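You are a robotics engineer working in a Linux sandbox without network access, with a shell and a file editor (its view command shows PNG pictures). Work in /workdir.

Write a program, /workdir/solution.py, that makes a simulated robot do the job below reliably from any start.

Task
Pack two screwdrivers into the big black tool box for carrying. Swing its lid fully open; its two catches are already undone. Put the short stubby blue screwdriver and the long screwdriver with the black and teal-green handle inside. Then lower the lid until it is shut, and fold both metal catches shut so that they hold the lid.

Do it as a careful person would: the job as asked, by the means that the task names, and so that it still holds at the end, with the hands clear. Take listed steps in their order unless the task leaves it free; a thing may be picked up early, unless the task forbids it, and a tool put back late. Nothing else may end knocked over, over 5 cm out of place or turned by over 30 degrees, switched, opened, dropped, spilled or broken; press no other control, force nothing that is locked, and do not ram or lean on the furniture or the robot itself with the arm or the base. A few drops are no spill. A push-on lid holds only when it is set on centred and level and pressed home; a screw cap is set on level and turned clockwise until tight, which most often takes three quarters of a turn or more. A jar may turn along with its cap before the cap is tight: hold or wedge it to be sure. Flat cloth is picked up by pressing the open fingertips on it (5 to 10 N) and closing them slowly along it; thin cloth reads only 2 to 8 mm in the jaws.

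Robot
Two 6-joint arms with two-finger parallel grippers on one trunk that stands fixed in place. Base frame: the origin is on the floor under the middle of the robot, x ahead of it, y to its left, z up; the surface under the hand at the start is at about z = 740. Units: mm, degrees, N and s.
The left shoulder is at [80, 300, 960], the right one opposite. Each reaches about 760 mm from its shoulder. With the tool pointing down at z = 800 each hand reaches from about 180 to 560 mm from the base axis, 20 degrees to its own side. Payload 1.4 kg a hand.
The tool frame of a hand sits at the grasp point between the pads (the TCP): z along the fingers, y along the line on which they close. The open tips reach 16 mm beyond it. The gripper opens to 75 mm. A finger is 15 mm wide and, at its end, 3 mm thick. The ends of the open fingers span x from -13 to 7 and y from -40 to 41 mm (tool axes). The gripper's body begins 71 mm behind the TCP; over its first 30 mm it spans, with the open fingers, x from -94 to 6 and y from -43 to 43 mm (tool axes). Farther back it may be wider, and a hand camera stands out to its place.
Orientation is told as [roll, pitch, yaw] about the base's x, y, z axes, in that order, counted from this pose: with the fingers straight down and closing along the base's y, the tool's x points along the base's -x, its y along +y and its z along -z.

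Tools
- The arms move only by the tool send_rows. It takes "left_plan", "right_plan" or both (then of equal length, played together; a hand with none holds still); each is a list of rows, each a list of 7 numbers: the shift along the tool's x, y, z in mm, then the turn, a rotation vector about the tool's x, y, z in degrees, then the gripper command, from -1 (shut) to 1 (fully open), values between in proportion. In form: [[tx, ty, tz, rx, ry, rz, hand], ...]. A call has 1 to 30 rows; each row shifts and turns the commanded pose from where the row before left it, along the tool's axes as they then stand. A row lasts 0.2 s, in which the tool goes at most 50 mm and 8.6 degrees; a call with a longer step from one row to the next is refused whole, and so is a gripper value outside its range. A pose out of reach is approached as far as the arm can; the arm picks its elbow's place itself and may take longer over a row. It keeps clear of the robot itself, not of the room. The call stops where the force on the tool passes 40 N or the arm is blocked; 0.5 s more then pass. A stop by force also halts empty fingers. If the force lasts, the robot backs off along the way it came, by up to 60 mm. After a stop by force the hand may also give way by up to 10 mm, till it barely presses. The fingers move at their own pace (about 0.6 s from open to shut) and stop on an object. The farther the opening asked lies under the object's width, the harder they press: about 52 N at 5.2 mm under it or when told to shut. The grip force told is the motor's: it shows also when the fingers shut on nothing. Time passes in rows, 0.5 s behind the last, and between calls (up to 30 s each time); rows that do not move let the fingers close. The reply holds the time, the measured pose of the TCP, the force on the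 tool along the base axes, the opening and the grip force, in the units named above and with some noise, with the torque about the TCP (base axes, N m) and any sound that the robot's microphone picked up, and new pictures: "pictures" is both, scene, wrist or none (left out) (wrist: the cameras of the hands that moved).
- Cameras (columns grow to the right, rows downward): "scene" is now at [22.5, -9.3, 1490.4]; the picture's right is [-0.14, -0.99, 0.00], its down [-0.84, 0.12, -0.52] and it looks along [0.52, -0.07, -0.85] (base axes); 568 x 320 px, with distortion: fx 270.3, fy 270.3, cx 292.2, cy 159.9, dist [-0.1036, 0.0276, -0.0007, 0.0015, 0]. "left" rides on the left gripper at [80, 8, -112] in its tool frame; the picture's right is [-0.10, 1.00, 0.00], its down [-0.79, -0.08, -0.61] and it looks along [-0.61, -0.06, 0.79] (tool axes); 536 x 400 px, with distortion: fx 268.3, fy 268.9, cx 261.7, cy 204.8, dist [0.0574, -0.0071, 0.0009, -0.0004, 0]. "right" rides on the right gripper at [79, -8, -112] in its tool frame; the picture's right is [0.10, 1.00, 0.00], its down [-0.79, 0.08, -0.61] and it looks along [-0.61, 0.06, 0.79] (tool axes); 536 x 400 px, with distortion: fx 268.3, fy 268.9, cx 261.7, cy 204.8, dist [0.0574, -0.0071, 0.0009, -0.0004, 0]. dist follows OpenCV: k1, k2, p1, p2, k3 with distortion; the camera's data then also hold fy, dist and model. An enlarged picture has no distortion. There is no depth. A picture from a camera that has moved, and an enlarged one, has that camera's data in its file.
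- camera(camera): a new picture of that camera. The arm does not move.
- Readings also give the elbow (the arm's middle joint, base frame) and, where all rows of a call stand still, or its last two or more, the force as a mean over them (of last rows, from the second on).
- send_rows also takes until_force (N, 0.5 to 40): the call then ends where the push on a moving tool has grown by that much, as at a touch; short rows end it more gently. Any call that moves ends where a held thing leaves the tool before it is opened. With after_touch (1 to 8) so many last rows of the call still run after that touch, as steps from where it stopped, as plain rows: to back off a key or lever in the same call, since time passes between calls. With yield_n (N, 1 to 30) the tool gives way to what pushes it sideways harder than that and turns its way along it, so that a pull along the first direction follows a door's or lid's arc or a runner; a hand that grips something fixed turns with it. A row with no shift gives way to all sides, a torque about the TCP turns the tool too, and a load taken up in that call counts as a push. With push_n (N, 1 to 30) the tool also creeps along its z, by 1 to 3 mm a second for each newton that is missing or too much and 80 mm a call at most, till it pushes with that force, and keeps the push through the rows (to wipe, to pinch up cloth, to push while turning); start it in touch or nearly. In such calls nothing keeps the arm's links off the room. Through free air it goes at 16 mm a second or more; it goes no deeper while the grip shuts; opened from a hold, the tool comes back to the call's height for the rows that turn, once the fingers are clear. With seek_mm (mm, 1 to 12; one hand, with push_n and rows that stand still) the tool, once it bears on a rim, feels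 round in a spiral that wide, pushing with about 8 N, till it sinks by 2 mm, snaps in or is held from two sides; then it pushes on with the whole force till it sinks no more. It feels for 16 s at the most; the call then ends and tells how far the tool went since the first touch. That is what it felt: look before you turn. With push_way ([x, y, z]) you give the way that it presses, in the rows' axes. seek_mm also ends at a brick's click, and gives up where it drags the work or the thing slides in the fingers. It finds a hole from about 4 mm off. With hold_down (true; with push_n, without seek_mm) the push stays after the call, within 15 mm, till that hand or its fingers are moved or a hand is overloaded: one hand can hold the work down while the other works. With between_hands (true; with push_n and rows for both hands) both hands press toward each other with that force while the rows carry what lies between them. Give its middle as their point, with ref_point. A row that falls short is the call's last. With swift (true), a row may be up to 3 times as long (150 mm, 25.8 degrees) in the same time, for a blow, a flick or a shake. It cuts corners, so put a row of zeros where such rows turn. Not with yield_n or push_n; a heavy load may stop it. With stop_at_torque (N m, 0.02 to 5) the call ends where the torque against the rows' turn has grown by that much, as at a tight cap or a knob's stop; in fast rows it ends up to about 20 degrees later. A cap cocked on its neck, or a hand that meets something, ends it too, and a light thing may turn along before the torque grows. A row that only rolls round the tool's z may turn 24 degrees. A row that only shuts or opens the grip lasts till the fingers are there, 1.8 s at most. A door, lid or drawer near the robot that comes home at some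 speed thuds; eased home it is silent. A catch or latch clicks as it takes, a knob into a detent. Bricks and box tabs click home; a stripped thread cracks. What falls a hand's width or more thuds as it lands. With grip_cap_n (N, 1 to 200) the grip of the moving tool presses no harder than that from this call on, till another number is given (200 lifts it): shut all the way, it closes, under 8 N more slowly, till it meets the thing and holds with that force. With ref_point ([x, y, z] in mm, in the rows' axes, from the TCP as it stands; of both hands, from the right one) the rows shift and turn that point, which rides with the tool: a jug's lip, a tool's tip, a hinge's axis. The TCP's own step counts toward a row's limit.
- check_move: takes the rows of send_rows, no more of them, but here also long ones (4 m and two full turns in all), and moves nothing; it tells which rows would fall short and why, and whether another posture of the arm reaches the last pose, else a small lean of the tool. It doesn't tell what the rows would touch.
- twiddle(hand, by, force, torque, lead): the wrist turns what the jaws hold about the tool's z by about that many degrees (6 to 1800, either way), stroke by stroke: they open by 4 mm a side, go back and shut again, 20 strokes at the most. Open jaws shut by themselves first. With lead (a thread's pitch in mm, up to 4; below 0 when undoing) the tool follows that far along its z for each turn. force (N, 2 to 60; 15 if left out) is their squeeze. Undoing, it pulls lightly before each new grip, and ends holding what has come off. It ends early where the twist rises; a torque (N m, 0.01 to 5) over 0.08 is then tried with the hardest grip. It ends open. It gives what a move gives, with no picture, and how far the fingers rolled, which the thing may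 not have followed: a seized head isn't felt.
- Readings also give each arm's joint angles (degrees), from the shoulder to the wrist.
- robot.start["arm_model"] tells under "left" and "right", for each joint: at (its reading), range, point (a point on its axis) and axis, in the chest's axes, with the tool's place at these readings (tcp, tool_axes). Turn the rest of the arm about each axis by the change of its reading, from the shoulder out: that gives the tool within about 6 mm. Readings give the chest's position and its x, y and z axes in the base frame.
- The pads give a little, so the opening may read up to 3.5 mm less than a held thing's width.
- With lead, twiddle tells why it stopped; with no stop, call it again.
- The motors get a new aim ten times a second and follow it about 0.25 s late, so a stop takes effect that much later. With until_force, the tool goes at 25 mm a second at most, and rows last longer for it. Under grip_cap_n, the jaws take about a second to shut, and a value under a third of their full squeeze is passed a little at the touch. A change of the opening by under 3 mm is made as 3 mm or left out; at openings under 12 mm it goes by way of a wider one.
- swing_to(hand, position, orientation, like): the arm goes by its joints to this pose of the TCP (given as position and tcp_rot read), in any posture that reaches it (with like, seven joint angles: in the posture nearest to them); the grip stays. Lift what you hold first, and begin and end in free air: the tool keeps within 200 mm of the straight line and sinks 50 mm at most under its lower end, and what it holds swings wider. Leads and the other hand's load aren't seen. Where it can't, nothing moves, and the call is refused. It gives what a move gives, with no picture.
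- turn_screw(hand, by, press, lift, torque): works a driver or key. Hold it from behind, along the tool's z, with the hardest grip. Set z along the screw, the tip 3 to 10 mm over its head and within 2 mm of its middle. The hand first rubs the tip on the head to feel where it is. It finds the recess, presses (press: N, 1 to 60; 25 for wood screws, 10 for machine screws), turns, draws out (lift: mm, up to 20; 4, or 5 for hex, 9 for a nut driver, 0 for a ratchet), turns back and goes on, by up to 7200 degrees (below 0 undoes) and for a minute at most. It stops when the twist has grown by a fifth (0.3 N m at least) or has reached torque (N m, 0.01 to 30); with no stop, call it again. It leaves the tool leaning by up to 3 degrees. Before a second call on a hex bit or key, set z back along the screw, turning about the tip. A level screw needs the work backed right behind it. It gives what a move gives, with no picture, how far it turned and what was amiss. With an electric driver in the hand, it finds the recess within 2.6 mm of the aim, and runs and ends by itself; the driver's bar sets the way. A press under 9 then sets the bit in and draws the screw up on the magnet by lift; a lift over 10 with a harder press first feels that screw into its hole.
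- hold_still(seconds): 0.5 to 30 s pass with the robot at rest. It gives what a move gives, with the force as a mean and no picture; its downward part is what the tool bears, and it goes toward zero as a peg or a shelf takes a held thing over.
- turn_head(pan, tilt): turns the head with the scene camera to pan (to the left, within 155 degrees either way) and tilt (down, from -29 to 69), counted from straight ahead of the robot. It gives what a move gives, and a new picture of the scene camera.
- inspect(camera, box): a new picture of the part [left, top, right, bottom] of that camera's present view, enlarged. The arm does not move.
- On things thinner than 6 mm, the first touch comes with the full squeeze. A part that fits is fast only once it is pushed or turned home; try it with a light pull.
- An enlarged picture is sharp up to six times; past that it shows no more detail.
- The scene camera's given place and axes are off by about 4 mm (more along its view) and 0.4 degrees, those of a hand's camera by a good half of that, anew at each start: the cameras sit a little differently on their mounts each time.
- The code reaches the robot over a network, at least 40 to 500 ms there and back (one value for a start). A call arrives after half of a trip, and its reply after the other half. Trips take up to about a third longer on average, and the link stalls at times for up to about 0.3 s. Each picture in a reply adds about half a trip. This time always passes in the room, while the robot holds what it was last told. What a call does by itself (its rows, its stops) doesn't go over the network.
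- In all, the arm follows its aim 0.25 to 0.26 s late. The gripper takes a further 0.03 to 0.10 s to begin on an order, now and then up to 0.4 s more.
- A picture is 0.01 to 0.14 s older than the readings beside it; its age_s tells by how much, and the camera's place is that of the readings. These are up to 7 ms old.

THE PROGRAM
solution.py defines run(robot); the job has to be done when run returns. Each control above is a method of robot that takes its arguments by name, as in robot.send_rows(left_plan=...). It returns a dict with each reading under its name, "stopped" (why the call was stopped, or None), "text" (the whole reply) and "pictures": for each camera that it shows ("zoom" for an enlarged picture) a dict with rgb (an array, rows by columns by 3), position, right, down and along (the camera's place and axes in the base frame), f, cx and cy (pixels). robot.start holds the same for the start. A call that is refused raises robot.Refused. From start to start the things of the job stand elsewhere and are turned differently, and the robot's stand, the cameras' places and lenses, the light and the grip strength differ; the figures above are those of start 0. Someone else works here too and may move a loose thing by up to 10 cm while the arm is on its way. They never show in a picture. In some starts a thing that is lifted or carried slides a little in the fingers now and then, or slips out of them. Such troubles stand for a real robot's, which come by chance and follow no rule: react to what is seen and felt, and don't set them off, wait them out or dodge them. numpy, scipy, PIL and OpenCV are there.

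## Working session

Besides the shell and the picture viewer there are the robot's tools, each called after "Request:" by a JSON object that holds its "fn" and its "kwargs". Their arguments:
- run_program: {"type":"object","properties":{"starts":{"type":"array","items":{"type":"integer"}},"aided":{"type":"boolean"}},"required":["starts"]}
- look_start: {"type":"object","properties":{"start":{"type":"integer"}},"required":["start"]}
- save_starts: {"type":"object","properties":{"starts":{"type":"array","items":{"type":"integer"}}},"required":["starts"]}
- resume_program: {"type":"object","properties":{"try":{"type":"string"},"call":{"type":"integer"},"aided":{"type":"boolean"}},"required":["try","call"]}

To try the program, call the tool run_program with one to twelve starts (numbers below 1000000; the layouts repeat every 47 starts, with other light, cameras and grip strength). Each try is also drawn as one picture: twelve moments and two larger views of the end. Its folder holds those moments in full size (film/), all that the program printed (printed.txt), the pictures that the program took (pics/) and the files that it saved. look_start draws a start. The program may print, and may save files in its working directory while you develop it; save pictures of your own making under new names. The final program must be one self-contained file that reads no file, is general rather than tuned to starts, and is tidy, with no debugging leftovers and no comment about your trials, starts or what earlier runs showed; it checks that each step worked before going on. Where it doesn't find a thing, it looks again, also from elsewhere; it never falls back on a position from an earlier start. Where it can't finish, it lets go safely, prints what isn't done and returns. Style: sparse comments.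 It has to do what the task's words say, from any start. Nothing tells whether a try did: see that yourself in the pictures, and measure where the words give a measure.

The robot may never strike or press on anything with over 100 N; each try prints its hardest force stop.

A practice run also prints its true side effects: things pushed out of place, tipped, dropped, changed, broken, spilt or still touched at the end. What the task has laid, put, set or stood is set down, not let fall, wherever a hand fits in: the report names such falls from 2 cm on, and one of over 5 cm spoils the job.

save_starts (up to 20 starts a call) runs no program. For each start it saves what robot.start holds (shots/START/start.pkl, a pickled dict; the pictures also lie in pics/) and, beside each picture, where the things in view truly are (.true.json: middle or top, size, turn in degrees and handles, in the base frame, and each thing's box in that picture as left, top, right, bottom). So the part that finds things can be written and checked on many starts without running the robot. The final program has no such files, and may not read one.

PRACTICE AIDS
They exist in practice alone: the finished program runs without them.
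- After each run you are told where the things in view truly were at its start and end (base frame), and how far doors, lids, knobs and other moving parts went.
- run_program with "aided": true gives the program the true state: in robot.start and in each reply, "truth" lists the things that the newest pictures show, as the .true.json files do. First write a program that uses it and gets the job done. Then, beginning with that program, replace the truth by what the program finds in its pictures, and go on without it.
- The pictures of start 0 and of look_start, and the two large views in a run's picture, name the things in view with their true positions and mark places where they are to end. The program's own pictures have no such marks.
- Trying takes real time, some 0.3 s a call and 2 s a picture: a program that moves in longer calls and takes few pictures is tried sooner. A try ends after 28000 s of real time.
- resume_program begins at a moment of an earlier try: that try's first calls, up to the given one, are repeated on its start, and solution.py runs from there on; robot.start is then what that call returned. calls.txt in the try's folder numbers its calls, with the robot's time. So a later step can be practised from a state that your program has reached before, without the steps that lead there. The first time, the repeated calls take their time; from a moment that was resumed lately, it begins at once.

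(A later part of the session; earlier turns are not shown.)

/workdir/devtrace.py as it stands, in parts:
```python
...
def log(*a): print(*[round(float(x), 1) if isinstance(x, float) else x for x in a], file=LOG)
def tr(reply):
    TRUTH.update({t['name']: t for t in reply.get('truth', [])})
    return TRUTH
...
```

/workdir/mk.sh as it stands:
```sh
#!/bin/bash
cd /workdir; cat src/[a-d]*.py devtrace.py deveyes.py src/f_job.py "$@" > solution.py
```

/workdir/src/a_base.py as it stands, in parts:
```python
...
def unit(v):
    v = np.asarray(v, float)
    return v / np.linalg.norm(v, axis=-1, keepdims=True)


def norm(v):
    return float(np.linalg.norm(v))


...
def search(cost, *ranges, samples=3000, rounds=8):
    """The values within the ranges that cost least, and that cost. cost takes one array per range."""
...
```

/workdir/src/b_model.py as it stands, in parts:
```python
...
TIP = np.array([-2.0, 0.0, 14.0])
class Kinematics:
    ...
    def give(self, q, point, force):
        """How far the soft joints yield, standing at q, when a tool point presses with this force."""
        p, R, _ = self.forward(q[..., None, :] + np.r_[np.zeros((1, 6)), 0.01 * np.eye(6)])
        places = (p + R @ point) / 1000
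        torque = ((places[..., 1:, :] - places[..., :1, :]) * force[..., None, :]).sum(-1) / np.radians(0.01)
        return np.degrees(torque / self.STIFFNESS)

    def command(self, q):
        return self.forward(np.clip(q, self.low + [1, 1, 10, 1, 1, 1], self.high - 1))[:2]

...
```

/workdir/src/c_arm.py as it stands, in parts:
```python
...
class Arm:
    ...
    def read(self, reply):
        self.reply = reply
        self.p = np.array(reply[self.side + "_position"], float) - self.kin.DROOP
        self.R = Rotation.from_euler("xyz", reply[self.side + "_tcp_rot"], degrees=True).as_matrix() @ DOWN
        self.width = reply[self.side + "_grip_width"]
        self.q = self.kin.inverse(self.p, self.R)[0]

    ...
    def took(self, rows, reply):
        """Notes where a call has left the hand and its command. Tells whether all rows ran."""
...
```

Request:
{"fn": "run_program", "kwargs": {"starts": [3,10,11,2,43,39,27,23], "aided": true}}

```text
start 3: the program ran to its end; ended at 86 s after 31 calls; force stops 1, the hardest at 40 N; side effects: none; picture: runs/019_start3/film.png
truly, at the start (base frame, mm): tool box lid middle [689.0, 76.0, 896.0], turned to -0.0 degrees (shut 0.0, open 105.0); stubby screwdriver middle [610.0, -140.0, 755.0], turned 90.0 degrees; tool box middle [688.0, 71.0, 801.0], turned 174.0 degrees; screwdriver middle [476.0, -227.0, 756.0], turned 94.0 degrees; tool box left catch middle [811.0, 185.0, 835.0], turned to 60.0 degrees (shut 0.0, open 60.0); tool box right catch middle [593.0, 209.0, 835.0], turned to 60.0 degrees (shut 0.0, open 60.0); dusting brush middle [405.0, 320.0, 748.0], turned -178.0 degrees; washer bag middle [448.0, -310.0, 748.0]; washer middle [440.0, -275.0, 741.0], turned 90.0 degrees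; washer middle [451.0, -287.0, 741.0], turned 90.0 degrees; sponge middle [370.0, 420.0, 756.0]; fan connector middle [502.0, -335.0, 743.0], turned 173.0 degrees; fan lead middle [533.0, -272.0, 742.0]; warranty leaflet middle [385.0, -151.0, 740.0], its own corners [[431.0, -213.0, 740.0], [428.0, -88.0, 740.0], [338.0, -90.0, 740.0], [341.0, -215.0, 741.0]], 100% lying open; computer middle [479.0, -536.0, 922.0], turned 85.0 degrees; drive dock middle [606.0, 350.0, 773.0], turned 90.0 degrees
truly, at the end (base frame, mm): tool box lid middle [690.0, 75.0, 896.0], turned to -0.0 degrees (shut 0.0, open 105.0); stubby screwdriver middle [610.0, -140.0, 755.0], turned 90.0 degrees; tool box middle [689.0, 71.0, 801.0], turned 173.0 degrees; screwdriver middle [476.0, -227.0, 756.0], turned 94.0 degrees; tool box left catch middle [813.0, 184.0, 835.0], turned to 60.0 degrees (shut 0.0, open 60.0); tool box right catch middle [593.0, 192.0, 854.0], turned to 0.0 degrees (shut 0.0, open 60.0); central radiator screw middle [460.0, -408.0, 989.0], turned to 720.0 degrees (shut 720.0, open 0.0); dusting brush middle [405.0, 320.0, 748.0], turned -178.0 degrees; sponge middle [370.0, 420.0, 756.0]; spray bottle trigger middle [388.0, 541.0, 965.0], turned to -0.0 degrees (shut 0.0, open 20.0); washer bag middle [448.0, -310.0, 748.0]; washer middle [440.0, -275.0, 741.0], turned 90.0 degrees; warranty leaflet middle [385.0, -151.0, 740.0], its own corners [[431.0, -213.0, 740.0], [428.0, -88.0, 740.0], [338.0, -90.0, 740.0], [341.0, -215.0, 741.0]], 100% lying open; computer middle [479.0, -536.0, 922.0], turned 85.0 degrees; fan connector middle [502.0, -335.0, 743.0], turned 173.0 degrees; spray bottle middle [375.0, 575.0, 875.0], turned 110.0 degrees
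truly, parts that move: tool box lid turns from 0 (shut) to 105 (open) degrees: -0 at the start, -0 to -0 on the way, -0 at the end; tool box left catch turns from 0 (shut) to 60 (open) degrees: 60 at the start, 60 to 60 on the way, 60 at the end; tool box right catch turns from 0 (shut) to 60 (open) degrees: 60 at the start, -0 to 60 on the way, 0 at the end; central radiator screw turns from 720 (shut) to 0 (open) degrees: 720 at the start, 720 to 720 on the way, 720 at the end; dock switch turns from -10 (shut) to 10 (open) degrees: -10 at the start, -10 to -10 on the way, -10 at the end; case fan rotor turns from 0 (shut) to 360 (open) degrees: -0 at the start, -0 to -0 on the way, -0 at the end; speed dial turns from 0 (shut) to 270 (open) degrees: 0 at the start, 0 to 0 on the way, 0 at the end; socket plate turns from 0 (shut) to 110 (open) degrees: -0 at the start, -0 to -0 on the way, -0 at the end

start 10: the program ran to its end; ended at 117 s after 57 calls; force stops 1, the hardest at 40 N; side effects: none; picture: runs/019_start10/film.png
truly, at the start (base frame, mm): tool box lid middle [640.0, 100.0, 896.0], turned to -0.0 degrees (shut 0.0, open 105.0); stubby screwdriver middle [660.0, -90.0, 755.0], turned 90.0 degrees; tool box middle [640.0, 95.0, 801.0], turned 178.0 degrees; screwdriver middle [526.0, -177.0, 756.0], turned 94.0 degrees; tool box left catch middle [755.0, 217.0, 835.0], turned to 60.0 degrees (shut 0.0, open 60.0); tool box right catch middle [535.0, 226.0, 835.0], turned to 60.0 degrees (shut 0.0, open 60.0); dusting brush middle [455.0, 370.0, 748.0], turned -178.0 degrees; washer middle [490.0, -225.0, 741.0], turned 90.0 degrees; washer bag middle [498.0, -260.0, 748.0]; washer middle [501.0, -237.0, 741.0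], turned 90.0 degrees; warranty leaflet middle [435.0, -101.0, 740.0], its own corners [[481.0, -163.0, 740.0], [478.0, -38.0, 740.0], [388.0, -40.0, 740.0], [391.0, -165.0, 741.0]], 100% lying open; sponge middle [420.0, 470.0, 756.0]; fan connector middle [552.0, -285.0, 743.0], turned 173.0 degrees; fan lead middle [583.0, -222.0, 742.0]; computer middle [529.0, -486.0, 922.0], turned 85.0 degrees; case fan rotor middle [642.0, -257.0, 753.0], turned to -0.0 degrees (shut 0.0, open 360.0)
truly, at the end (base frame, mm): tool box lid middle [649.0, 97.0, 896.0], turned to -0.0 degrees (shut 0.0, open 105.0); stubby screwdriver middle [660.0, -90.0, 755.0], turned 90.0 degrees; tool box middle [649.0, 92.0, 801.0], turned 178.0 degrees; screwdriver middle [526.0, -177.0, 756.0], turned 94.0 degrees; tool box left catch middle [762.0, 200.0, 853.0], turned to 4.2 degrees (shut 0.0, open 60.0); tool box right catch middle [542.0, 204.0, 854.0], turned to 0.0 degrees (shut 0.0, open 60.0); dusting brush middle [455.0, 370.0, 748.0], turned -178.0 degrees; sponge middle [420.0, 470.0, 756.0]; washer bag middle [498.0, -260.0, 748.0]; supply switch middle [371.0, -474.0, 800.0], turned to -10.0 degrees (shut -10.0, open 10.0); computer middle [529.0, -486.0, 922.0], turned 85.0 degrees; warranty leaflet middle [435.0, -101.0, 740.0], its own corners [[481.0, -163.0, 740.0], [478.0, -38.0, 740.0], [388.0, -40.0, 740.0], [391.0, -165.0, 741.0]], 100% lying open; fan connector middle [552.0, -285.0, 743.0], turned 173.0 degrees; fan lead middle [583.0, -222.0, 742.0]; spray bottle middle [425.0, 625.0, 875.0], turned 110.0 degrees; case fan rotor middle [642.0, -257.0, 753.0], turned to -0.0 degrees (shut 0.0, open 360.0)
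truly, parts that move: tool box lid turns from 0 (shut) to 105 (open) degrees: -0 at the start, -0 to -0 on the way, -0 at the end; tool box left catch turns from 0 (shut) to 60 (open) degrees: 60 at the start, 3.1 to 60 on the way, 4.2 at the end; tool box right catch turns from 0 (shut) to 60 (open) degrees: 60 at the start, 0 to 60 on the way, 0 at the end; case fan rotor turns from 0 (shut) to 360 (open) degrees: -0 at the start, -0 to -0 on the way, -0 at the end; supply switch turns from -10 (shut) to 10 (open) degrees: -10 at the start, -10 to -10 on the way, -10 at the end; dock switch turns from -10 (shut) to 10 (open) degrees: -10 at the start, -10 to -10 on the way, -10 at the end; speed dial turns from 0 (shut) to 270 (open) degrees: 0 at the start, 0 to 0 on the way, 0 at the end; tester switch turns from -10 (shut) to 10 (open) degrees: -10 at the start, -10 to -10 on the way, -10 at the end

start 11: the program ran to its end; ended at 106 s after 49 calls; force stops 0; side effects: none; picture: runs/019_start11/film.png
truly, at the start (base frame, mm): tool box lid middle [651.0, 86.0, 896.0], turned to -0.0 degrees (shut 0.0, open 105.0); stubby screwdriver middle [610.0, -140.0, 755.0], turned 90.0 degrees; tool box middle [651.0, 81.0, 801.0], turned -175.0 degrees; screwdriver middle [476.0, -227.0, 756.0], turned 94.0 degrees; tool box left catch middle [750.0, 216.0, 835.0], turned to 60.0 degrees (shut 0.0, open 60.0); tool box right catch middle [531.0, 199.0, 835.0], turned to 60.0 degrees (shut 0.0, open 60.0); dusting brush middle [405.0, 320.0, 748.0], turned -178.0 degrees; washer bag middle [448.0, -310.0, 748.0]; washer middle [440.0, -275.0, 741.0], turned 90.0 degrees; washer middle [451.0, -287.0, 741.0], turned 90.0 degrees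; sponge middle [370.0, 420.0, 756.0]; fan connector middle [502.0, -335.0, 743.0], turned 173.0 degrees; fan lead middle [533.0, -272.0, 742.0]; warranty leaflet middle [385.0, -151.0, 740.0], its own corners [[431.0, -213.0, 740.0], [428.0, -88.0, 740.0], [338.0, -90.0, 740.0], [341.0, -215.0, 741.0]], 100% lying open; computer middle [479.0, -536.0, 922.0], turned 85.0 degrees; case fan rotor middle [592.0, -307.0, 753.0], turned to -0.0 degrees (shut 0.0, open 360.0)
truly, at the end (base frame, mm): tool box lid middle [651.0, 84.0, 896.0], turned to -0.0 degrees (shut 0.0, open 105.0); stubby screwdriver middle [610.0, -140.0, 755.0], turned 90.0 degrees; tool box middle [652.0, 79.0, 801.0], turned -176.0 degrees; screwdriver middle [476.0, -227.0, 756.0], turned 94.0 degrees; tool box left catch middle [753.0, 198.0, 853.0], turned to 4.2 degrees (shut 0.0, open 60.0); tool box right catch middle [534.0, 179.0, 854.0], turned to 0.0 degrees (shut 0.0, open 60.0); central radiator screw middle [460.0, -408.0, 989.0], turned to 720.0 degrees (shut 720.0, open 0.0); dusting brush middle [405.0, 320.0, 748.0], turned -178.0 degrees; spray bottle trigger middle [388.0, 541.0, 965.0], turned to -0.0 degrees (shut 0.0, open 20.0); sponge middle [370.0, 420.0, 756.0]; washer bag middle [448.0, -310.0, 748.0]; washer middle [440.0, -275.0, 741.0], turned 90.0 degrees; washer middle [451.0, -287.0, 741.0], turned 90.0 degrees; warranty leaflet middle [385.0, -151.0, 740.0], its own corners [[431.0, -213.0, 740.0], [428.0, -88.0, 740.0], [338.0, -90.0, 740.0], [341.0, -215.0, 741.0]], 100% lying open; computer middle [479.0, -536.0, 922.0], turned 85.0 degrees; fan connector middle [502.0, -335.0, 743.0], turned 173.0 degrees
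truly, parts that move: tool box lid turns from 0 (shut) to 105 (open) degrees: -0 at the start, -0 to -0 on the way, -0 at the end; tool box left catch turns from 0 (shut) to 60 (open) degrees: 60 at the start, 3.6 to 60 on the way, 4.2 at the end; tool box right catch turns from 0 (shut) to 60 (open) degrees: 60 at the start, -0 to 60 on the way, 0 at the end; case fan rotor turns from 0 (shut) to 360 (open) degrees: -0 at the start, -0 to -0 on the way, -0 at the end; central radiator screw turns from 720 (shut) to 0 (open) degrees: 720 at the start, 720 to 720 on the way, 720 at the end; dock switch turns from -10 (shut) to 10 (open) degrees: -10 at the start, -10 to -10 on the way, -10 at the end; speed dial turns from 0 (shut) to 270 (open) degrees: 0 at the start, 0 to 0 on the way, 0 at the end; tester switch turns from -10 (shut) to 10 (open) degrees: -10 at the start, -10 to -10 on the way, -10 at the end

start 2: the program ran to its end; ended at 105 s after 47 calls; force stops 0; side effects: none; picture: runs/019_start2/film.png
truly, at the start (base frame, mm): tool box lid middle [620.0, 102.0, 896.0], turned to -0.0 degrees (shut 0.0, open 105.0); stubby screwdriver middle [660.0, -90.0, 755.0], turned 90.0 degrees; tool box middle [621.0, 107.0, 801.0], turned -10.0 degrees; screwdriver middle [526.0, -177.0, 756.0], turned 94.0 degrees; tool box left catch middle [490.0, 1.0, 835.0], turned to 60.0 degrees (shut 0.0, open 60.0); tool box right catch middle [707.0, -37.0, 835.0], turned to 60.0 degrees (shut 0.0, open 60.0); dusting brush middle [455.0, 370.0, 748.0], turned -178.0 degrees; washer middle [490.0, -225.0, 741.0], turned 90.0 degrees; washer bag middle [498.0, -260.0, 748.0]; washer middle [501.0, -237.0, 741.0], turned 90.0 degrees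; warranty leaflet middle [435.0, -101.0, 740.0], its own corners [[481.0, -163.0, 740.0], [478.0, -38.0, 740.0], [388.0, -40.0, 740.0], [391.0, -165.0, 741.0]], 100% lying open; sponge middle [420.0, 470.0, 756.0]; fan connector middle [552.0, -285.0, 743.0], turned 173.0 degrees; fan lead middle [583.0, -222.0, 742.0]; computer middle [529.0, -486.0, 922.0], turned 85.0 degrees; case fan rotor middle [642.0, -257.0, 753.0], turned to -0.0 degrees (shut 0.0, open 360.0)
truly, at the end (base frame, mm): tool box lid middle [621.0, 98.0, 896.0], turned to -0.0 degrees (shut 0.0, open 105.0); stubby screwdriver middle [660.0, -90.0, 755.0], turned 90.0 degrees; tool box middle [622.0, 103.0, 801.0], turned -10.0 degrees; screwdriver middle [526.0, -177.0, 756.0], turned 94.0 degrees; tool box left catch middle [494.0, 15.0, 854.0], turned to 0.0 degrees (shut 0.0, open 60.0); tool box right catch middle [710.0, -25.0, 853.0], turned to 4.2 degrees (shut 0.0, open 60.0); dusting brush middle [455.0, 370.0, 748.0], turned -178.0 degrees; washer bag middle [498.0, -260.0, 748.0]; sponge middle [420.0, 470.0, 756.0]; supply switch middle [371.0, -474.0, 800.0], turned to -10.0 degrees (shut -10.0, open 10.0); computer middle [529.0, -486.0, 922.0], turned 85.0 degrees; warranty leaflet middle [435.0, -101.0, 740.0], its own corners [[481.0, -163.0, 740.0], [478.0, -38.0, 740.0], [388.0, -40.0, 740.0], [391.0, -165.0, 741.0]], 100% lying open; fan connector middle [552.0, -285.0, 743.0], turned 173.0 degrees; fan lead middle [583.0, -222.0, 742.0]; spray bottle middle [425.0, 625.0, 875.0], turned 110.0 degrees; case fan rotor middle [642.0, -257.0, 753.0], turned to -0.0 degrees (shut 0.0, open 360.0)
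truly, parts that move: tool box lid turns from 0 (shut) to 105 (open) degrees: -0 at the start, -0 to -0 on the way, -0 at the end; tool box left catch turns from 0 (shut) to 60 (open) degrees: 60 at the start, -0 to 60 on the way, 0 at the end; tool box right catch turns from 0 (shut) to 60 (open) degrees: 60 at the start, 3.4 to 60 on the way, 4.2 at the end; case fan rotor turns from 0 (shut) to 360 (open) degrees: -0 at the start, -0 to -0 on the way, -0 at the end; supply switch turns from -10 (shut) to 10 (open) degrees: -10 at the start, -10 to -10 on the way, -10 at the end; dock switch turns from -10 (shut) to 10 (open) degrees: -10 at the start, -10 to -10 on the way, -10 at the end; speed dial turns from 0 (shut) to 270 (open) degrees: 0 at the start, 0 to 0 on the way, 0 at the end; tester switch turns from -10 (shut) to 10 (open) degrees: -10 at the start, -10 to -10 on the way, -10 at the end

start 43: the program ran to its end; ended at 91 s after 38 calls; force stops 0; side effects: none; picture: runs/019_start43/film.png
truly, at the start (base frame, mm): tool box lid middle [520.0, 55.0, 896.0], turned to -0.0 degrees (shut 0.0, open 105.0); stubby screwdriver middle [560.0, -140.0, 755.0], turned 90.0 degrees; tool box middle [521.0, 50.0, 801.0], turned -169.0 degrees; screwdriver middle [426.0, -227.0, 756.0], turned 94.0 degrees; tool box left catch middle [604.0, 196.0, 835.0], turned to 60.0 degrees (shut 0.0, open 60.0); tool box right catch middle [388.0, 153.0, 835.0], turned to 60.0 degrees (shut 0.0, open 60.0); washer bag middle [398.0, -310.0, 748.0]; washer middle [401.0, -287.0, 741.0], turned 90.0 degrees; washer middle [390.0, -275.0, 741.0], turned 90.0 degrees; dusting brush middle [355.0, 320.0, 748.0], turned -178.0 degrees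; fan connector middle [452.0, -335.0, 743.0], turned 173.0 degrees; fan lead middle [483.0, -272.0, 742.0]; sponge middle [320.0, 420.0, 756.0]; case fan rotor middle [542.0, -307.0, 753.0], turned to -0.0 degrees (shut 0.0, open 360.0); case fan middle [542.0, -307.0, 752.0], turned 118.0 degrees; drive dock middle [556.0, 350.0, 773.0], turned 90.0 degrees
truly, at the end (base frame, mm): tool box lid middle [520.0, 54.0, 896.0], turned to -0.0 degrees (shut 0.0, open 105.0); stubby screwdriver middle [560.0, -140.0, 755.0], turned 90.0 degrees; tool box middle [521.0, 49.0, 801.0], turned -169.0 degrees; screwdriver middle [426.0, -227.0, 756.0], turned 94.0 degrees; tool box left catch middle [607.0, 178.0, 854.0], turned to 0.0 degrees (shut 0.0, open 60.0); tool box right catch middle [392.0, 135.0, 854.0], turned to 0.0 degrees (shut 0.0, open 60.0); central radiator screw middle [410.0, -408.0, 989.0], turned to 720.0 degrees (shut 720.0, open 0.0); dusting brush middle [355.0, 320.0, 748.0], turned -178.0 degrees; washer bag middle [398.0, -310.0, 748.0]; spray bottle trigger middle [338.0, 541.0, 965.0], turned to -0.0 degrees (shut 0.0, open 20.0); washer middle [390.0, -275.0, 741.0], turned 90.0 degrees; washer middle [401.0, -287.0, 741.0], turned 90.0 degrees; front radiator screw middle [522.0, -418.0, 989.0], turned to 720.0 degrees (shut 720.0, open 0.0); sponge middle [320.0, 420.0, 756.0]; fan connector middle [452.0, -335.0, 743.0], turned 173.0 degrees; computer middle [429.0, -536.0, 922.0], turned 85.0 degrees
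truly, parts that move: tool box lid turns from 0 (shut) to 105 (open) degrees: -0 at the start, -0 to -0 on the way, -0 at the end; tool box left catch turns from 0 (shut) to 60 (open) degrees: 60 at the start, -0 to 60 on the way, 0 at the end; tool box right catch turns from 0 (shut) to 60 (open) degrees: 60 at the start, -0 to 60 on the way, 0 at the end; case fan rotor turns from 0 (shut) to 360 (open) degrees: -0 at the start, -0 to -0 on the way, -0 at the end; central radiator screw turns from 720 (shut) to 0 (open) degrees: 720 at the start, 720 to 720 on the way, 720 at the end; dock switch turns from -10 (shut) to 10 (open) degrees: -10 at the start, -10 to -10 on the way, -10 at the end; speed dial turns from 0 (shut) to 270 (open) degrees: 0 at the start, 0 to 0 on the way, 0 at the end; tester switch turns from -10 (shut) to 10 (open) degrees: -10 at the start, -10 to -10 on the way, -10 at the end

start 39: the program ran to its end; ended at 107 s after 47 calls; force stops 0; side effects: none; picture: runs/019_start39/film.png
truly, at the start (base frame, mm): tool box lid middle [545.0, 144.0, 896.0], turned to -0.0 degrees (shut 0.0, open 105.0); stubby screwdriver middle [560.0, -90.0, 755.0], turned 90.0 degrees; tool box middle [545.0, 149.0, 801.0], turned -1.0 degrees; screwdriver middle [426.0, -177.0, 756.0], turned 94.0 degrees; tool box left catch middle [433.0, 23.0, 835.0], turned to 60.0 degrees (shut 0.0, open 60.0); tool box right catch middle [653.0, 21.0, 835.0], turned to 60.0 degrees (shut 0.0, open 60.0); washer bag middle [398.0, -260.0, 748.0]; washer middle [390.0, -225.0, 741.0], turned 90.0 degrees; washer middle [401.0, -237.0, 741.0], turned 90.0 degrees; fan connector middle [452.0, -285.0, 743.0], turned 173.0 degrees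; fan lead middle [483.0, -222.0, 742.0]; dusting brush middle [355.0, 370.0, 748.0], turned -178.0 degrees; warranty leaflet middle [335.0, -101.0, 740.0], its own corners [[381.0, -163.0, 740.0], [378.0, -38.0, 740.0], [288.0, -40.0, 740.0], [291.0, -165.0, 741.0]], 100% lying open; case fan rotor middle [542.0, -257.0, 753.0], turned to -0.0 degrees (shut 0.0, open 360.0); case fan middle [542.0, -257.0, 752.0], turned 118.0 degrees; drive dock middle [556.0, 400.0, 773.0], turned 90.0 degrees
truly, at the end (base frame, mm): tool box lid middle [547.0, 139.0, 896.0], turned to -0.0 degrees (shut 0.0, open 105.0); stubby screwdriver middle [560.0, -90.0, 755.0], turned 90.0 degrees; tool box middle [547.0, 144.0, 801.0], turned -1.0 degrees; screwdriver middle [426.0, -177.0, 756.0], turned 94.0 degrees; tool box left catch middle [435.0, 37.0, 854.0], turned to 0.0 degrees (shut 0.0, open 60.0); tool box right catch middle [655.0, 33.0, 854.0], turned to 0.0 degrees (shut 0.0, open 60.0); central radiator screw middle [410.0, -358.0, 989.0], turned to 720.0 degrees (shut 720.0, open 0.0); dusting brush middle [355.0, 370.0, 748.0], turned -178.0 degrees; washer bag middle [398.0, -260.0, 748.0]; washer middle [390.0, -225.0, 741.0], turned 90.0 degrees; washer middle [401.0, -237.0, 741.0], turned 90.0 degrees; computer middle [429.0, -486.0, 922.0], turned 85.0 degrees; fan connector middle [452.0, -285.0, 743.0], turned 173.0 degrees; sponge middle [320.0, 470.0, 756.0]; fan lead middle [483.0, -222.0, 742.0]; warranty leaflet middle [335.0, -101.0, 740.0], its own corners [[381.0, -163.0, 740.0], [378.0, -38.0, 740.0], [288.0, -40.0, 740.0], [291.0, -165.0, 741.0]], 100% lying open
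truly, parts that move: tool box lid turns from 0 (shut) to 105 (open) degrees: -0 at the start, -0 to -0 on the way, -0 at the end; tool box left catch turns from 0 (shut) to 60 (open) degrees: 60 at the start, -0 to 60 on the way, 0 at the end; tool box right catch turns from 0 (shut) to 60 (open) degrees: 60 at the start, -0 to 60 on the way, 0 at the end; case fan rotor turns from 0 (shut) to 360 (open) degrees: -0 at the start, -0 to -0 on the way, -0 at the end; central radiator screw turns from 720 (shut) to 0 (open) degrees: 720 at the start, 720 to 720 on the way, 720 at the end; dock switch turns from -10 (shut) to 10 (open) degrees: -10 at the start, -10 to -10 on the way, -10 at the end; speed dial turns from 0 (shut) to 270 (open) degrees: 0 at the start, 0 to 0 on the way, 0 at the end; tester switch turns from -10 (shut) to 10 (open) degrees: -10 at the start, -10 to -10 on the way, -10 at the end

start 27: the program ran to its end; ended at 111 s after 50 calls; force stops 0; side effects: none; picture: runs/019_start27/film.png
truly, at the start (base frame, mm): tool box lid middle [595.0, 72.0, 896.0], turned to -0.0 degrees (shut 0.0, open 105.0); stubby screwdriver middle [610.0, -90.0, 755.0], turned 90.0 degrees; tool box middle [595.0, 67.0, 801.0], turned -179.0 degrees; screwdriver middle [476.0, -177.0, 756.0], turned 94.0 degrees; tool box left catch middle [702.0, 196.0, 835.0], turned to 60.0 degrees (shut 0.0, open 60.0); tool box right catch middle [482.0, 191.0, 835.0], turned to 60.0 degrees (shut 0.0, open 60.0); fan connector middle [502.0, -285.0, 743.0], turned 173.0 degrees; washer bag middle [448.0, -260.0, 748.0]; dusting brush middle [405.0, 370.0, 748.0], turned -178.0 degrees; washer middle [451.0, -237.0, 741.0], turned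 90.0 degrees; fan lead middle [533.0, -222.0, 742.0]; case fan rotor middle [592.0, -257.0, 753.0], turned to -0.0 degrees (shut 0.0, open 360.0); case fan middle [592.0, -257.0, 752.0], turned 118.0 degrees; washer middle [440.0, -225.0, 741.0], turned 90.0 degrees; computer middle [479.0, -486.0, 922.0], turned 85.0 degrees; sponge middle [370.0, 470.0, 756.0]
truly, at the end (base frame, mm): tool box lid middle [596.0, 73.0, 896.0], turned to -0.0 degrees (shut 0.0, open 105.0); stubby screwdriver middle [610.0, -90.0, 755.0], turned 90.0 degrees; tool box middle [596.0, 68.0, 801.0], turned -179.0 degrees; screwdriver middle [476.0, -177.0, 756.0], turned 94.0 degrees; tool box left catch middle [703.0, 179.0, 854.0], turned to 0.0 degrees (shut 0.0, open 60.0); tool box right catch middle [483.0, 174.0, 854.0], turned to 0.0 degrees (shut 0.0, open 60.0); central radiator screw middle [460.0, -358.0, 989.0], turned to 720.0 degrees (shut 720.0, open 0.0); dusting brush middle [405.0, 370.0, 748.0], turned -178.0 degrees; washer bag middle [448.0, -260.0, 748.0]; washer middle [440.0, -225.0, 741.0], turned 90.0 degrees; sponge middle [370.0, 470.0, 756.0]; computer middle [479.0, -486.0, 922.0], turned 85.0 degrees; supply switch middle [321.0, -474.0, 800.0], turned to -10.0 degrees (shut -10.0, open 10.0); warranty leaflet middle [384.0, -101.0, 740.0], its own corners [[431.0, -163.0, 740.0], [428.0, -38.0, 741.0], [338.0, -40.0, 740.0], [341.0, -165.0, 740.0]], 100% lying open; fan connector middle [502.0, -285.0, 743.0], turned 173.0 degrees; fan lead middle [533.0, -222.0, 742.0]
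truly, parts that move: tool box lid turns from 0 (shut) to 105 (open) degrees: -0 at the start, -0 to -0 on the way, -0 at the end; tool box left catch turns from 0 (shut) to 60 (open) degrees: 60 at the start, -0 to 60 on the way, 0 at the end; tool box right catch turns from 0 (shut) to 60 (open) degrees: 60 at the start, -0 to 60 on the way, 0 at the end; case fan rotor turns from 0 (shut) to 360 (open) degrees: -0 at the start, -0 to -0 on the way, -0 at the end; dock switch turns from -10 (shut) to 10 (open) degrees: -10 at the start, -10 to -10 on the way, -10 at the end; speed dial turns from 0 (shut) to 270 (open) degrees: 0 at the start, 0 to 0 on the way, 0 at the end; tester switch turns from -10 (shut) to 10 (open) degrees: -10 at the start, -10 to -10 on the way, -10 at the end; central radiator screw turns from 720 (shut) to 0 (open) degrees: 720 at the start, 720 to 720 on the way, 720 at the end

start 23: the program ran to its end; ended at 118 s after 48 calls; force stops 0; side effects: none; picture: runs/019_start23/film.png
truly, at the start (base frame, mm): tool box lid middle [631.0, -21.0, 896.0], turned to -0.0 degrees (shut 0.0, open 105.0); stubby screwdriver middle [660.0, -190.0, 755.0], turned 90.0 degrees; tool box middle [631.0, -16.0, 801.0], turned 1.0 degrees; screwdriver middle [526.0, -277.0, 756.0], turned 94.0 degrees; tool box left catch middle [523.0, -145.0, 835.0], turned to 60.0 degrees (shut 0.0, open 60.0); tool box right catch middle [743.0, -141.0, 835.0], turned to 60.0 degrees (shut 0.0, open 60.0); sponge middle [420.0, 370.0, 756.0]; dusting brush middle [455.0, 270.0, 748.0], turned -178.0 degrees; washer middle [490.0, -325.0, 741.0], turned 90.0 degrees; warranty leaflet middle [435.0, -201.0, 740.0], its own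 corners [[481.0, -263.0, 740.0], [478.0, -138.0, 740.0], [388.0, -140.0, 740.0], [391.0, -265.0, 741.0]], 100% lying open; washer bag middle [498.0, -360.0, 748.0]; washer middle [501.0, -337.0, 741.0], turned 90.0 degrees; spray bottle trigger middle [438.0, 491.0, 965.0], turned to -0.0 degrees (shut 0.0, open 20.0); spray bottle middle [425.0, 525.0, 875.0], turned 110.0 degrees; fan lead middle [583.0, -322.0, 742.0]; dock cord middle [574.0, 437.0, 746.0]
truly, at the end (base frame, mm): tool box lid middle [634.0, -20.0, 896.0], turned to -0.0 degrees (shut 0.0, open 105.0); stubby screwdriver middle [660.0, -190.0, 755.0], turned 90.0 degrees; tool box middle [633.0, -15.0, 801.0], turned 1.0 degrees; screwdriver middle [526.0, -277.0, 756.0], turned 94.0 degrees; tool box left catch middle [525.0, -126.0, 854.0], turned to 0.0 degrees (shut 0.0, open 60.0); tool box right catch middle [745.0, -122.0, 854.0], turned to 0.0 degrees (shut 0.0, open 60.0); spray bottle trigger middle [438.0, 491.0, 965.0], turned to -0.0 degrees (shut 0.0, open 20.0); sponge middle [420.0, 370.0, 756.0]; central radiator screw middle [510.0, -458.0, 989.0], turned to 720.0 degrees (shut 720.0, open 0.0); dusting brush middle [455.0, 270.0, 748.0], turned -178.0 degrees; warranty leaflet middle [435.0, -201.0, 740.0], its own corners [[481.0, -263.0, 740.0], [478.0, -138.0, 740.0], [388.0, -140.0, 740.0], [391.0, -265.0, 741.0]], 100% lying open; spray bottle middle [425.0, 525.0, 875.0], turned 110.0 degrees; washer middle [490.0, -325.0, 741.0], turned 90.0 degrees; washer bag middle [498.0, -360.0, 748.0]; fan connector middle [552.0, -385.0, 743.0], turned 173.0 degrees; supply switch middle [371.0, -574.0, 800.0], turned to -10.0 degrees (shut -10.0, open 10.0)
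truly, parts that move: tool box lid turns from 0 (shut) to 105 (open) degrees: -0 at the start, -0 to -0 on the way, -0 at the end; tool box left catch turns from 0 (shut) to 60 (open) degrees: 60 at the start, -0 to 60 on the way, 0 at the end; tool box right catch turns from 0 (shut) to 60 (open) degrees: 60 at the start, -0 to 60 on the way, 0 at the end; spray bottle trigger turns from 0 (shut) to 20 (open) degrees: -0 at the start, -0 to -0 on the way, -0 at the end; case fan rotor turns from 0 (shut) to 360 (open) degrees: -0 at the start, -0 to -0 on the way, -0 at the end; speed dial turns from 0 (shut) to 270 (open) degrees: 0 at the start, 0 to 0 on the way, 0 at the end; tester switch turns from -10 (shut) to 10 (open) degrees: -10 at the start, -10 to -10 on the way, -10 at the end; central radiator screw turns from 720 (shut) to 0 (open) degrees: 720 at the start, 720 to 720 on the way, 720 at the end
```

```bash
cd /workdir; for d in runs/019*; do echo $d; grep -E "^(pokes|rise|tips|TROUBLE)|stopped|reach|press.*True" $d/log.txt | sed 's/array//g; s/  */ /g; s/\.,/,/g' | cut -c1-200; done
```

```text
runs/019_start10
pokes 0 17.3 [ 75. 58.7 -110. ] 14.9 [75.2 80.8 51.5]
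rise left 0 -4.1 [530.8 192.4 908.1]
tips [([-109, 121, 125.]), ([-109, -103, 133.])]
 l t47.4 p[519 226 867] lag[ 5 47 -23] F[4 2 0] w0.0 box [641.0, 92.0] 178.0 -0.0 60.0 0.0 stopped in row 3 (left hand): the force on the tool passed its limit at 40 N (the readings are from after the
 r t47.4 p[507 -15 877] lag[ 13 -41 -6] F[-1 0 0] w0.0 box [641.0, 92.0] 178.0 -0.0 60.0 0.0 stopped in row 3 (left hand): the force on the tool passed its limit at 40 N (the readings are from after t
pokes 1 35.1 [49.9 68.4 59.4] 32.3 [42.9 84.2 57.9]
rise left 1 -12.6 [750.8 184.8 897.3]
tips [([110, 121, 116.]), ([ 109, -104, 135.])]
TROUBLE the catch did not click
runs/019_start11
pokes 0 16.2 [ 77.3 60.2 -110. ] 17.6 [65.6 78.7 46.9]
rise left 0 -7.9 [531.3 164.1 904.1]
tips [([-109, 119, 121.]), ([-111, -104, 131.])]
press 74 0 12 18.5 True [([-113, 112, 121.]), ([-116, -92, 133.])]
pokes 1 33.2 [60.5 70.7 64. ] 42.3 [ 22.7 72.6 110. ]
rise left 1 -12.7 [752.2 187.5 896.5]
tips [([111, 118, 118.]), ([ 110, -109, 132.])]
TROUBLE the catch did not click
runs/019_start2
pokes 0 14.2 [88.9 69.2 62.1] 17.6 [ 69.3 58.9 -110. ]
rise right 0 1.4 [495.6 35.7 910.7]
tips [([-110, 114, 133.]), ([-111, -106, 125.])]
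press 74 0 12 19.6 True [([-113, 105, 135.]), ([-114, -96, 129.])]
pokes 1 29.8 [ 70.8 69.4 -62.8] 32.6 [ 28.7 70.9 -110. ]
rise right 1 7.0 [716.6 -5.2 915.9]
tips [([111, 115, 145.]), ([ 108, -107, 123.])]
TROUBLE the catch did not click
runs/019_start23
pokes 0 16.7 [ 87.6 57.8 110. ] 15.1 [ 66.2 77.1 -44.2]
rise right 0 -4.1 [ 521.4 -111.2 908.2]
tips [([-110, 119, 123.]), ([-110, -103, 131.])]
press 42 0 12 11.7 True [([-113, 114, 125.]), ([-112, -98, 132.])]
pokes 1 33.8 [ 56.1 69. -61.5] 29.4 [ 49. 84. -57.9]
rise right 1 -3.1 [ 741.6 -111.6 906.3]
tips [([108, 119, 122.]), ([ 111, -107, 133.])]
press 58 35 49 7.4 True [([101, 112, 119.]), ([ 100, -100, 131.])]
runs/019_start27
pokes 0 14.6 [ 74.6 60. -110. ] 14.5 [75. 71.1 26.1]
rise left 0 -11.4 [478.6 156.5 900.7]
tips [([-111, 117, 119.]), ([-111, -104, 130.])]
press 74 0 12 22.1 True [([-115, 109, 121.]), ([-117, -96, 129.])]
pokes 1 27.3 [ 51.9 69.5 -61.7] 28.7 [52.7 71.3 23.4]
rise left 1 -6.9 [696.4 162.8 902.7]
tips [([110, 118, 121.]), ([ 111, -105, 135.])]
press 58 35 49 8.3 True [([105, 110, 120.]), ([104, -97, 137.])]
runs/019_start3
pokes 0 20.3 [ 62. 60.3 -110. ] 15.9 [76.6 80.8 51.5]
rise left 0 -3.9 [583.8 175.7 908. ]
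tips [([-110, 120, 124.]), ([-110, -103, 131.])]
press 42 0 12 9.4 True [([-112, 114, 126.]), ([-114, -96, 134.])]
pokes 1 121.0 [ 2.7 64.9 -110. ] 39.4 [ 56.1 88. -65.9]
rise left 1 17.3 [804.2 150.5 928.3]
 l t68.1 p[803 253 828] lag[ -1 3 -12] F[-4 0 -4] w0.0 box [689.0, 71.0] 173.0 -0.0 60.0 0.0 stopped in row 13 (left hand): the force on the tool passed its limit at 40 N (the readings are from after 
TROUBLE the left arm was stopped on its way
runs/019_start39
pokes 0 13.3 [80.5 73.4 69.5] 13.5 [ 83. 61.2 -110. ]
rise right 0 -3.7 [433. 58.8 904.5]
tips [([-110, 113, 129.]), ([-112, -104, 126.])]
press 58 0 12 21.5 True [([-114, 106, 132.]), ([-113, -98, 129.])]
pokes 1 25.8 [61.4 73.4 70.1] 23.1 [ 55.9 65.6 -110. ]
rise right 1 -1.7 [649.5 53.4 906.5]
tips [([110, 120, 123.]), ([ 109, -107, 126.])]
press 58 35 49 10.2 True [([ 95, 109, 129.]), ([ 109, -100, 118.])]
runs/019_start43
pokes 0 10.2 [ 86.6 60.2 -110. ] 14.1 [ 72.5 62. 110. ]
rise left 0 -7.9 [395.2 118.3 903.9]
tips [([-108, 118, 124.]), ([-111, -105, 128.])]
press 25 0 12 9.1 True [([-110, 114, 125.]), ([-115, -97, 130.])]
pokes 1 18.7 [ 81.6 60.2 -110. ] 24.5 [58.1 78. 45.3]
rise left 1 -6.5 [608.4 162. 905.5]
tips [([110, 119, 122.]), ([ 108, -105, 123.])]
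press 74 0 12 12.8 True [([108, 112, 125.]), ([102, -87, 124.])]
```

```bash
cd /workdir; cat > cat1.py <<'E'
import sys,re
for d in sys.argv[1:]:
    print(d)
    L=open(d+'/log.txt').read().split('\n')
    for i,l in enumerate(L):
        if l.startswith('tips'): print(' ',re.sub(r'array|\.|\s+',' ',l))
        if l.startswith('press'):
            m=re.search(r'lag\[(.*?)\] F\[(.*?)\].* (\S+) (\S+) ( |$)',L[i-2].replace('heard: click',''))
            print('   ',*re.sub(r'array|\s+',' ',l).replace('.,','').split()[1:],'| F',' '.join(m.group(2).split()),'ang',m.group(3),m.group(4))
E
python cat1.py runs/019_start{10,11,2,23} | sed 's/[][()]//g'
```

```text
runs/019_start10
  tips  -109 , 121 , 125 ,  -109 , -103 , 133 
    25 0 12 6.7 False  -109 120 125., -113 -97 134. | F 1 5 1 ang 60.0 3.8
    42 0 12 11.2 False  -108 118 126., -114 -96 134. | F 1 11 0 ang 60.0 3.4
    58 0 12 15.4 False  -110 117 125., -115 -95 134. | F 2 15 -1 ang 60.0 3.1
    74 0 12 19.7 False  -110 116 123., -115 -94 135. | F 4 19 -2 ang 60.0 2.9
    45 25 26 12.0 False  -113 115 121., -122 -99 133. | F -4 8 -1 ang 60.0 3.5
    45 25 38 12.0 False  -111 114 120., -124 -99 131. | F 5 12 -2 ang 60.0 3.5
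  tips  110 , 121 , 116 ,   109 , -104 , 135 
    25 0 12 3.1 False  112 120 120.,  106 -100 133. | F 5 3 -1 ang 3.8 0.0
    42 0 12 5.2 False  112 118 120., 105 -99 134. | F 3 5 0 ang 3.6 0.0
    58 0 12 7.1 False  112 117 119., 104 -98 133. | F 0 7 -1 ang 3.4 0.0
    74 0 12 9.1 False  112 116 120., 103 -97 131. | F -8 7 0 ang 3.1 0.0
    45 25 26 5.5 False  111 119 121.,  99 -97 132. | F 10 6 -2 ang 3.5 0.0
    45 25 38 5.5 False  112 119 123.,  96 -98 124. | F 12 7 -1 ang 3.4 0.0
    58 35 49 7.1 False  113 119 124.,  97 -96 132. | F 7 8 -2 ang 3.3 0.0
runs/019_start11
  tips  -109 , 119 , 121 ,  -111 , -104 , 131 
    25 0 12 6.2 False  -110 118 121., -114 -96 132. | F -1 5 0 ang 60.0 3.7
    42 0 12 10.5 False  -111 117 120., -115 -95 132. | F 0 9 -1 ang 60.0 3.3
    58 0 12 14.5 False  -113 115 120., -116 -93 132. | F -1 13 -1 ang 60.0 3.0
    74 0 12 18.5 True  -113 112 121., -116 -92 133. | F -2 16 0 ang 60.0 -0.0
  tips  111 , 118 , 118 ,   110 , -109 , 132 
    25 0 12 2.8 False  109 117 116.,  105 -100 123. | F -12 2 1 ang 4.1 0.0
    42 0 12 4.8 False  110 115 117., 104 -98 123. | F -4 4 0 ang 3.9 0.0
    58 0 12 6.6 False  109 115 116., 103 -97 123. | F -6 5 2 ang 3.8 0.0
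    74 0 12 8.4 False  109 114 119., 103 -96 123. | F -3 7 0 ang 3.6 0.0
    45 25 26 5.1 False  109 115 120., 105 -99 141. | F 2 5 1 ang 3.9 0.0
    45 25 38 5.1 False  106 114 113., 107 -99 140. | F 7 5 -2 ang 4.0 0.0
    58 35 49 6.6 False  107 112 118.,  104 -100 142. | F 5 6 -1 ang 3.9 0.0
runs/019_start2
  tips  -110 , 114 , 133 ,  -111 , -106 , 125 
    25 0 12 6.6 False  -111 111 135., -112 -102 126. | F -1 -5 -1 ang 3.6 60.0
    42 0 12 11.1 False  -111 109 135., -113 -101 124. | F -2 -9 0 ang 3.2 60.0
    58 0 12 15.4 False  -112 108 134., -113 -99 128. | F -3 -11 -1 ang 2.8 60.0
    74 0 12 19.6 True  -113 105 135., -114 -96 129. | F -1 -16 0 ang -0.0 60.0
  tips  111 , 115 , 145 ,   108 , -107 , 123 
    25 0 12 3.4 False  109 111 148.,  108 -102 123. | F 1 -2 1 ang 0.0 3.9
    42 0 12 5.6 False  109 108 150.,  108 -101 124. | F 1 -3 0 ang 0.0 3.6
    58 0 12 7.8 False  107 106 151., 108 -99 125. | F -2 -6 1 ang 0.0 3.4
    74 0 12 10.0 False  100 97 151., 108 -96 127. | F -2 -7 1 ang 0.0 4.3
    45 25 26 6.1 False   99 101 150., 104 -97 118. | F -8 -6 1 ang 0.0 4.2
    45 25 38 6.1 False  102 102 156., 106 -96 116. | F 0 -4 0 ang 0.0 4.1
    58 35 49 7.8 False  101 101 159., 105 -95 122. | F -7 -8 1 ang 0.0 4.2
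runs/019_start23
  tips  -110 , 119 , 123 ,  -110 , -103 , 131 
    25 0 12 7.0 False  -112 117 122., -112 -99 132. | F 0 -6 -1 ang 2.8 60.0
    42 0 12 11.7 True  -113 114 125., -112 -98 132. | F -1 -9 -1 ang -0.0 60.0
  tips  108 , 119 , 122 ,   111 , -107 , 133 
    25 0 12 3.2 False  107 118 119.,  109 -102 134. | F 3 -2 -1 ang 660 -190
    42 0 12 5.3 False  106 116 119.,  108 -101 134. | F -1 -4 -1 ang 660 -190
    58 0 12 7.4 False  105 114 119., 108 -99 134. | F -4 -8 -1 ang 660 -190
    74 0 12 9.4 False  104 113 119., 107 -99 134. | F 0 -9 0 ang 660 -190
    45 25 26 5.7 False  102 115 116.,  102 -100 132. | F -2 -6 -1 ang 660 -190
    45 25 38 5.7 False  102 114 116.,  101 -102 131. | F 9 -4 -3 ang 660 -190
    58 35 49 7.4 True  101 112 119.,  100 -100 131. | F 9 -6 -2 ang 660 -190
```

```bash
cd /workdir; tail -22 runs/019_start11/calls.txt | tr '\n' ';'; grep -h "blocked" runs/*/log.txt runs/*/printed.txt | cut -c1-190 | head
```

```text
28 60.5 s send_rows;29 65.7 s send_rows;30 66.0 s inspect;31 66.1 s camera;32 67.9 s send_rows;33 71.7 s send_rows;34 71.8 s camera;35 73.4 s send_rows;36 74.6 s send_rows;37 75.8 s send_rows;38 77.0 s send_rows;39 79.6 s send_rows;40 81.0 s send_rows;41 83.0 s send_rows;42 84.3 s send_rows;43 86.5 s send_rows;44 87.7 s send_rows;45 90.2 s send_rows;46 96.8 s send_rows;47 97.8 s send_rows;48 104.4 s send_rows;49 106.2 s send_rows;  r t103.4 p[730 -46 867] lag[  50.6 -104.   -18.9] [ -5.1   1.1 -16.5] F[ 0.1 -1.2  0. ] w0.0 q[ 17  68  54  -6  28 -72] box [630.0, 80.0] 0.0 -0.0 0.0 0.0 stopped in row 3 (right hand): th
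  l t103.4 p[732 194 864] lag[ 36.   99.3 -16.9] [ 6.4 -0.9 14.9] F[ 1.4  1.  -0.3] w0.0 q[  0  70  44   7 -43  23] box [630.0, 80.0] 0.0 -0.0 0.0 0.0 stopped in row 3 (right hand): the arm 
  r t104.8 p[730 -42 870] lag[ 43.9 -92.1 -19.1] [ -5.2   1.8 -15.5] F[-0.1 -0.8  0.9] w0.0 q[ 17  68  54  -7  29 -72] box [631.0, 80.0] 0.0 -0.0 0.0 0.0 stopped in row 2 (right hand): the a
  l t104.8 p[734 194 871] lag[35.  89.4 -9.7] [ 6.7 -1.4 14.5] F[-0.8  1.4 -0.5] w0.0 q[  0  70  44   7 -43  23] box [631.0, 80.0] 0.0 -0.0 0.0 0.0 stopped in row 2 (right hand): the arm was
  l t327.4 p[668 236 862] lag[ 20  -8 -11] F[-3  1  1] w0.0 box [545.0, 130.0] -2.0 -0.0 0.0 0.0 stopped in row 20 (right hand): the arm was blocked (hand on something outside); the commande
  r t327.4 p[677  17 837] lag[ 35  -1 -33] F[-6 -3  1] w0.0 box [545.0, 130.0] -2.0 -0.0 0.0 0.0 stopped in row 20 (right hand): the arm was blocked (hand on something outside); the commande
```

```bash
cd /workdir; cat > x.py <<'E'
def together(arms, ways):
    rows = [arm.rows(way, 49, 8.5) for arm, way in zip(arms, ways)]
    count = max(map(len, rows)) + 1
    rows = [mine + [([0.0] * 6 + mine[-1][0][6:], mine[-1][1])] * (count - len(mine)) for mine in rows]
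    plans = {arm.side + "_plan": [row for row, _ in mine] for arm, mine in zip(arms, rows)}
    reply = arms[0].robot.send_rows(**plans, pictures="none")
    return all([arm.took(mine, reply) for arm, mine in zip(arms, rows)])
def run(robot):
    L, R = Arm(robot, 'left'), Arm(robot, 'right'); tr(robot.start)
    L.opening = R.opening = 0
    arms = L, R
    rest = [a.q for a in arms]
    line = unit(R.p + R.R @ TIP - L.p - L.R @ TIP)
    gives = [a.kin.give(a.q, TIP, s * line) for a, s in zip(arms, (1, -1))]
    log([a.q for a in arms], gives)
    for F in (12, 16, 20, 24):
        log('F', F, [norm(a.kin.command(q + F * g)[0] - a.p) for a, q, g in zip(arms, rest, gives)])
        ok = together(arms, [[a.kin.command(q + F * t * g) for t in (.15, .3, .45, .6, .75, .9, 1, 1, 1, 1, .8, .6, .4, .2, .1)] for a, q, g in zip(arms, rest, gives)])
        if L.clicks or not ok: break
E
./mk.sh x.py
```

```text
(no output)
```

Request:
{"fn": "resume_program", "kwargs": {"try": "runs/019_start11", "call": 34, "aided": true}}

```text
start 11: the program ran to its end; ended at 86 s after 4 calls; force stops 0; side effects: tool box lid is still touched; picture: runs/020_start11/film.png
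truly, at the start (base frame, mm): tool box lid middle [651.0, 86.0, 896.0], turned to -0.0 degrees (shut 0.0, open 105.0); stubby screwdriver middle [610.0, -140.0, 755.0], turned 90.0 degrees; tool box middle [651.0, 81.0, 801.0], turned -175.0 degrees; screwdriver middle [476.0, -227.0, 756.0], turned 94.0 degrees; tool box left catch middle [750.0, 216.0, 835.0], turned to 60.0 degrees (shut 0.0, open 60.0); tool box right catch middle [531.0, 199.0, 835.0], turned to 60.0 degrees (shut 0.0, open 60.0); dusting brush middle [405.0, 320.0, 748.0], turned -178.0 degrees; washer bag middle [448.0, -310.0, 748.0]; washer middle [440.0, -275.0, 741.0], turned 90.0 degrees; washer middle [451.0, -287.0, 741.0], turned 90.0 degrees; sponge middle [370.0, 420.0, 756.0]; fan connector middle [502.0, -335.0, 743.0], turned 173.0 degrees; fan lead middle [533.0, -272.0, 742.0]; warranty leaflet middle [385.0, -151.0, 740.0], its own corners [[431.0, -213.0, 740.0], [428.0, -88.0, 740.0], [338.0, -90.0, 740.0], [341.0, -215.0, 741.0]], 100% lying open; computer middle [479.0, -536.0, 922.0], turned 85.0 degrees; case fan rotor middle [592.0, -307.0, 753.0], turned to -0.0 degrees (shut 0.0, open 360.0)
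truly, at the end (base frame, mm): tool box lid middle [651.0, 85.0, 896.0], turned to -0.0 degrees (shut 0.0, open 105.0); stubby screwdriver middle [610.0, -140.0, 755.0], turned 90.0 degrees; tool box middle [651.0, 80.0, 801.0], turned -176.0 degrees; screwdriver middle [476.0, -227.0, 756.0], turned 94.0 degrees; tool box left catch middle [752.0, 200.0, 853.0], turned to 4.3 degrees (shut 0.0, open 60.0); tool box right catch middle [533.0, 181.0, 854.0], turned to 0.0 degrees (shut 0.0, open 60.0); hard drive middle [812.0, 267.0, 753.0], turned 92.0 degrees; block battery middle [775.0, -149.0, 753.0], turned 90.0 degrees; fan tester middle [775.0, -198.0, 758.0], turned 90.0 degrees; drive dock middle [606.0, 350.0, 773.0], turned 90.0 degrees; hard drive middle [812.0, 404.0, 753.0], turned 87.0 degrees; spare mainboard middle [1040.0, 90.0, 803.0], turned 90.0 degrees; socket plate middle [1045.0, 90.0, 792.0], turned to -0.0 degrees (shut 0.0, open 110.0); mainboard box middle [1040.0, 90.0, 762.0], turned 90.0 degrees; dust grille middle [1030.0, -210.0, 744.0], turned 90.0 degrees; case fan middle [592.0, -307.0, 752.0], turned 118.0 degrees
truly, parts that move: tool box lid turns from 0 (shut) to 105 (open) degrees: -0 at the start, -0 to -0 on the way, -0 at the end; tool box left catch turns from 0 (shut) to 60 (open) degrees: 60 at the start, 4.2 to 60 on the way, 4.3 at the end; tool box right catch turns from 0 (shut) to 60 (open) degrees: 60 at the start, -0 to 60 on the way, 0 at the end; case fan rotor turns from 0 (shut) to 360 (open) degrees: -0 at the start, -0 to -0 on the way, -0 at the end; speed dial turns from 0 (shut) to 270 (open) degrees: 0 at the start, 0 to 0 on the way, 0 at the end; socket plate turns from 0 (shut) to 110 (open)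 degrees: -0 at the start, -0 to -0 on the way, -0 at the end
```

```bash
cd /workdir; cut -c1-250 runs/020_start11/log.txt
```

```text
[array([  2.1,  68.1,  52.6,   2.8, -52.6,  91.6]), array([ 16.1,  79.9,  38.6, -11.2,  11.1, 106.6])] [array([-0.5, -0. , -0. , -0.1, -0.7,  0. ]), array([ 0.5,  0. ,  0. ,  0. ,  0.7, -0.1])]
F 12 [92.0086368746297, 105.5137591498561]
  l t75.6 p[745 219 862] lag[ 2  8 -1] F[ 0  0 -2] w0.0 box [651.0, 81.0] -175.0 -0.0 4.2 0.0 
  r t75.6 p[753 -15 868] lag[ 1 -2 -9] F[ 2 -1  1] w0.0 box [651.0, 81.0] -175.0 -0.0 4.2 0.0 
F 16 [121.50853727162226, 132.3351491809308]
  l t79.4 p[747 207 874] lag[ 4 -1 10] F[ 5  0 -2] w0.0 box [651.0, 80.0] -176.0 -0.0 4.3 0.0 
  r t79.4 p[756 -16 870] lag[ 5 -6 -7] F[-7 -3  1] w0.0 box [651.0, 80.0] -176.0 -0.0 4.3 0.0 
F 20 [138.04918595315553, 167.91353123336305]
  l t83.2 p[745 204 874] lag[ 2 -1  9] F[0 0 0] w0.0 box [651.0, 80.0] -176.0 -0.0 4.3 0.0 
  r t83.2 p[755 -16 867] lag[  6  -9 -10] F[-6 -4  2] w0.0 box [651.0, 80.0] -176.0 -0.0 4.3 0.0 
F 24 [164.25576524533193, 201.25852466307137]
  l t85.6 p[749 203 879] lag[ 7  1 13] F[-9  1  0] w0.0 box [651.0, 80.0] -176.0 -0.0 4.3 0.0 stopped in row 9 (right hand): the arm was blocked (hand on something outside); the commanded pose is now the measured one stopped in row 9 (right hand): th
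  r t85.6 p[757 -14 868] lag[ 10 -10  -9] F[-15  -6   3] w0.0 box [651.0, 80.0] -176.0 -0.0 4.3 0.0 stopped in row 9 (right hand): the arm was blocked (hand on something outside); the commanded pose is now the measured one stopped in row 9 (right han
```

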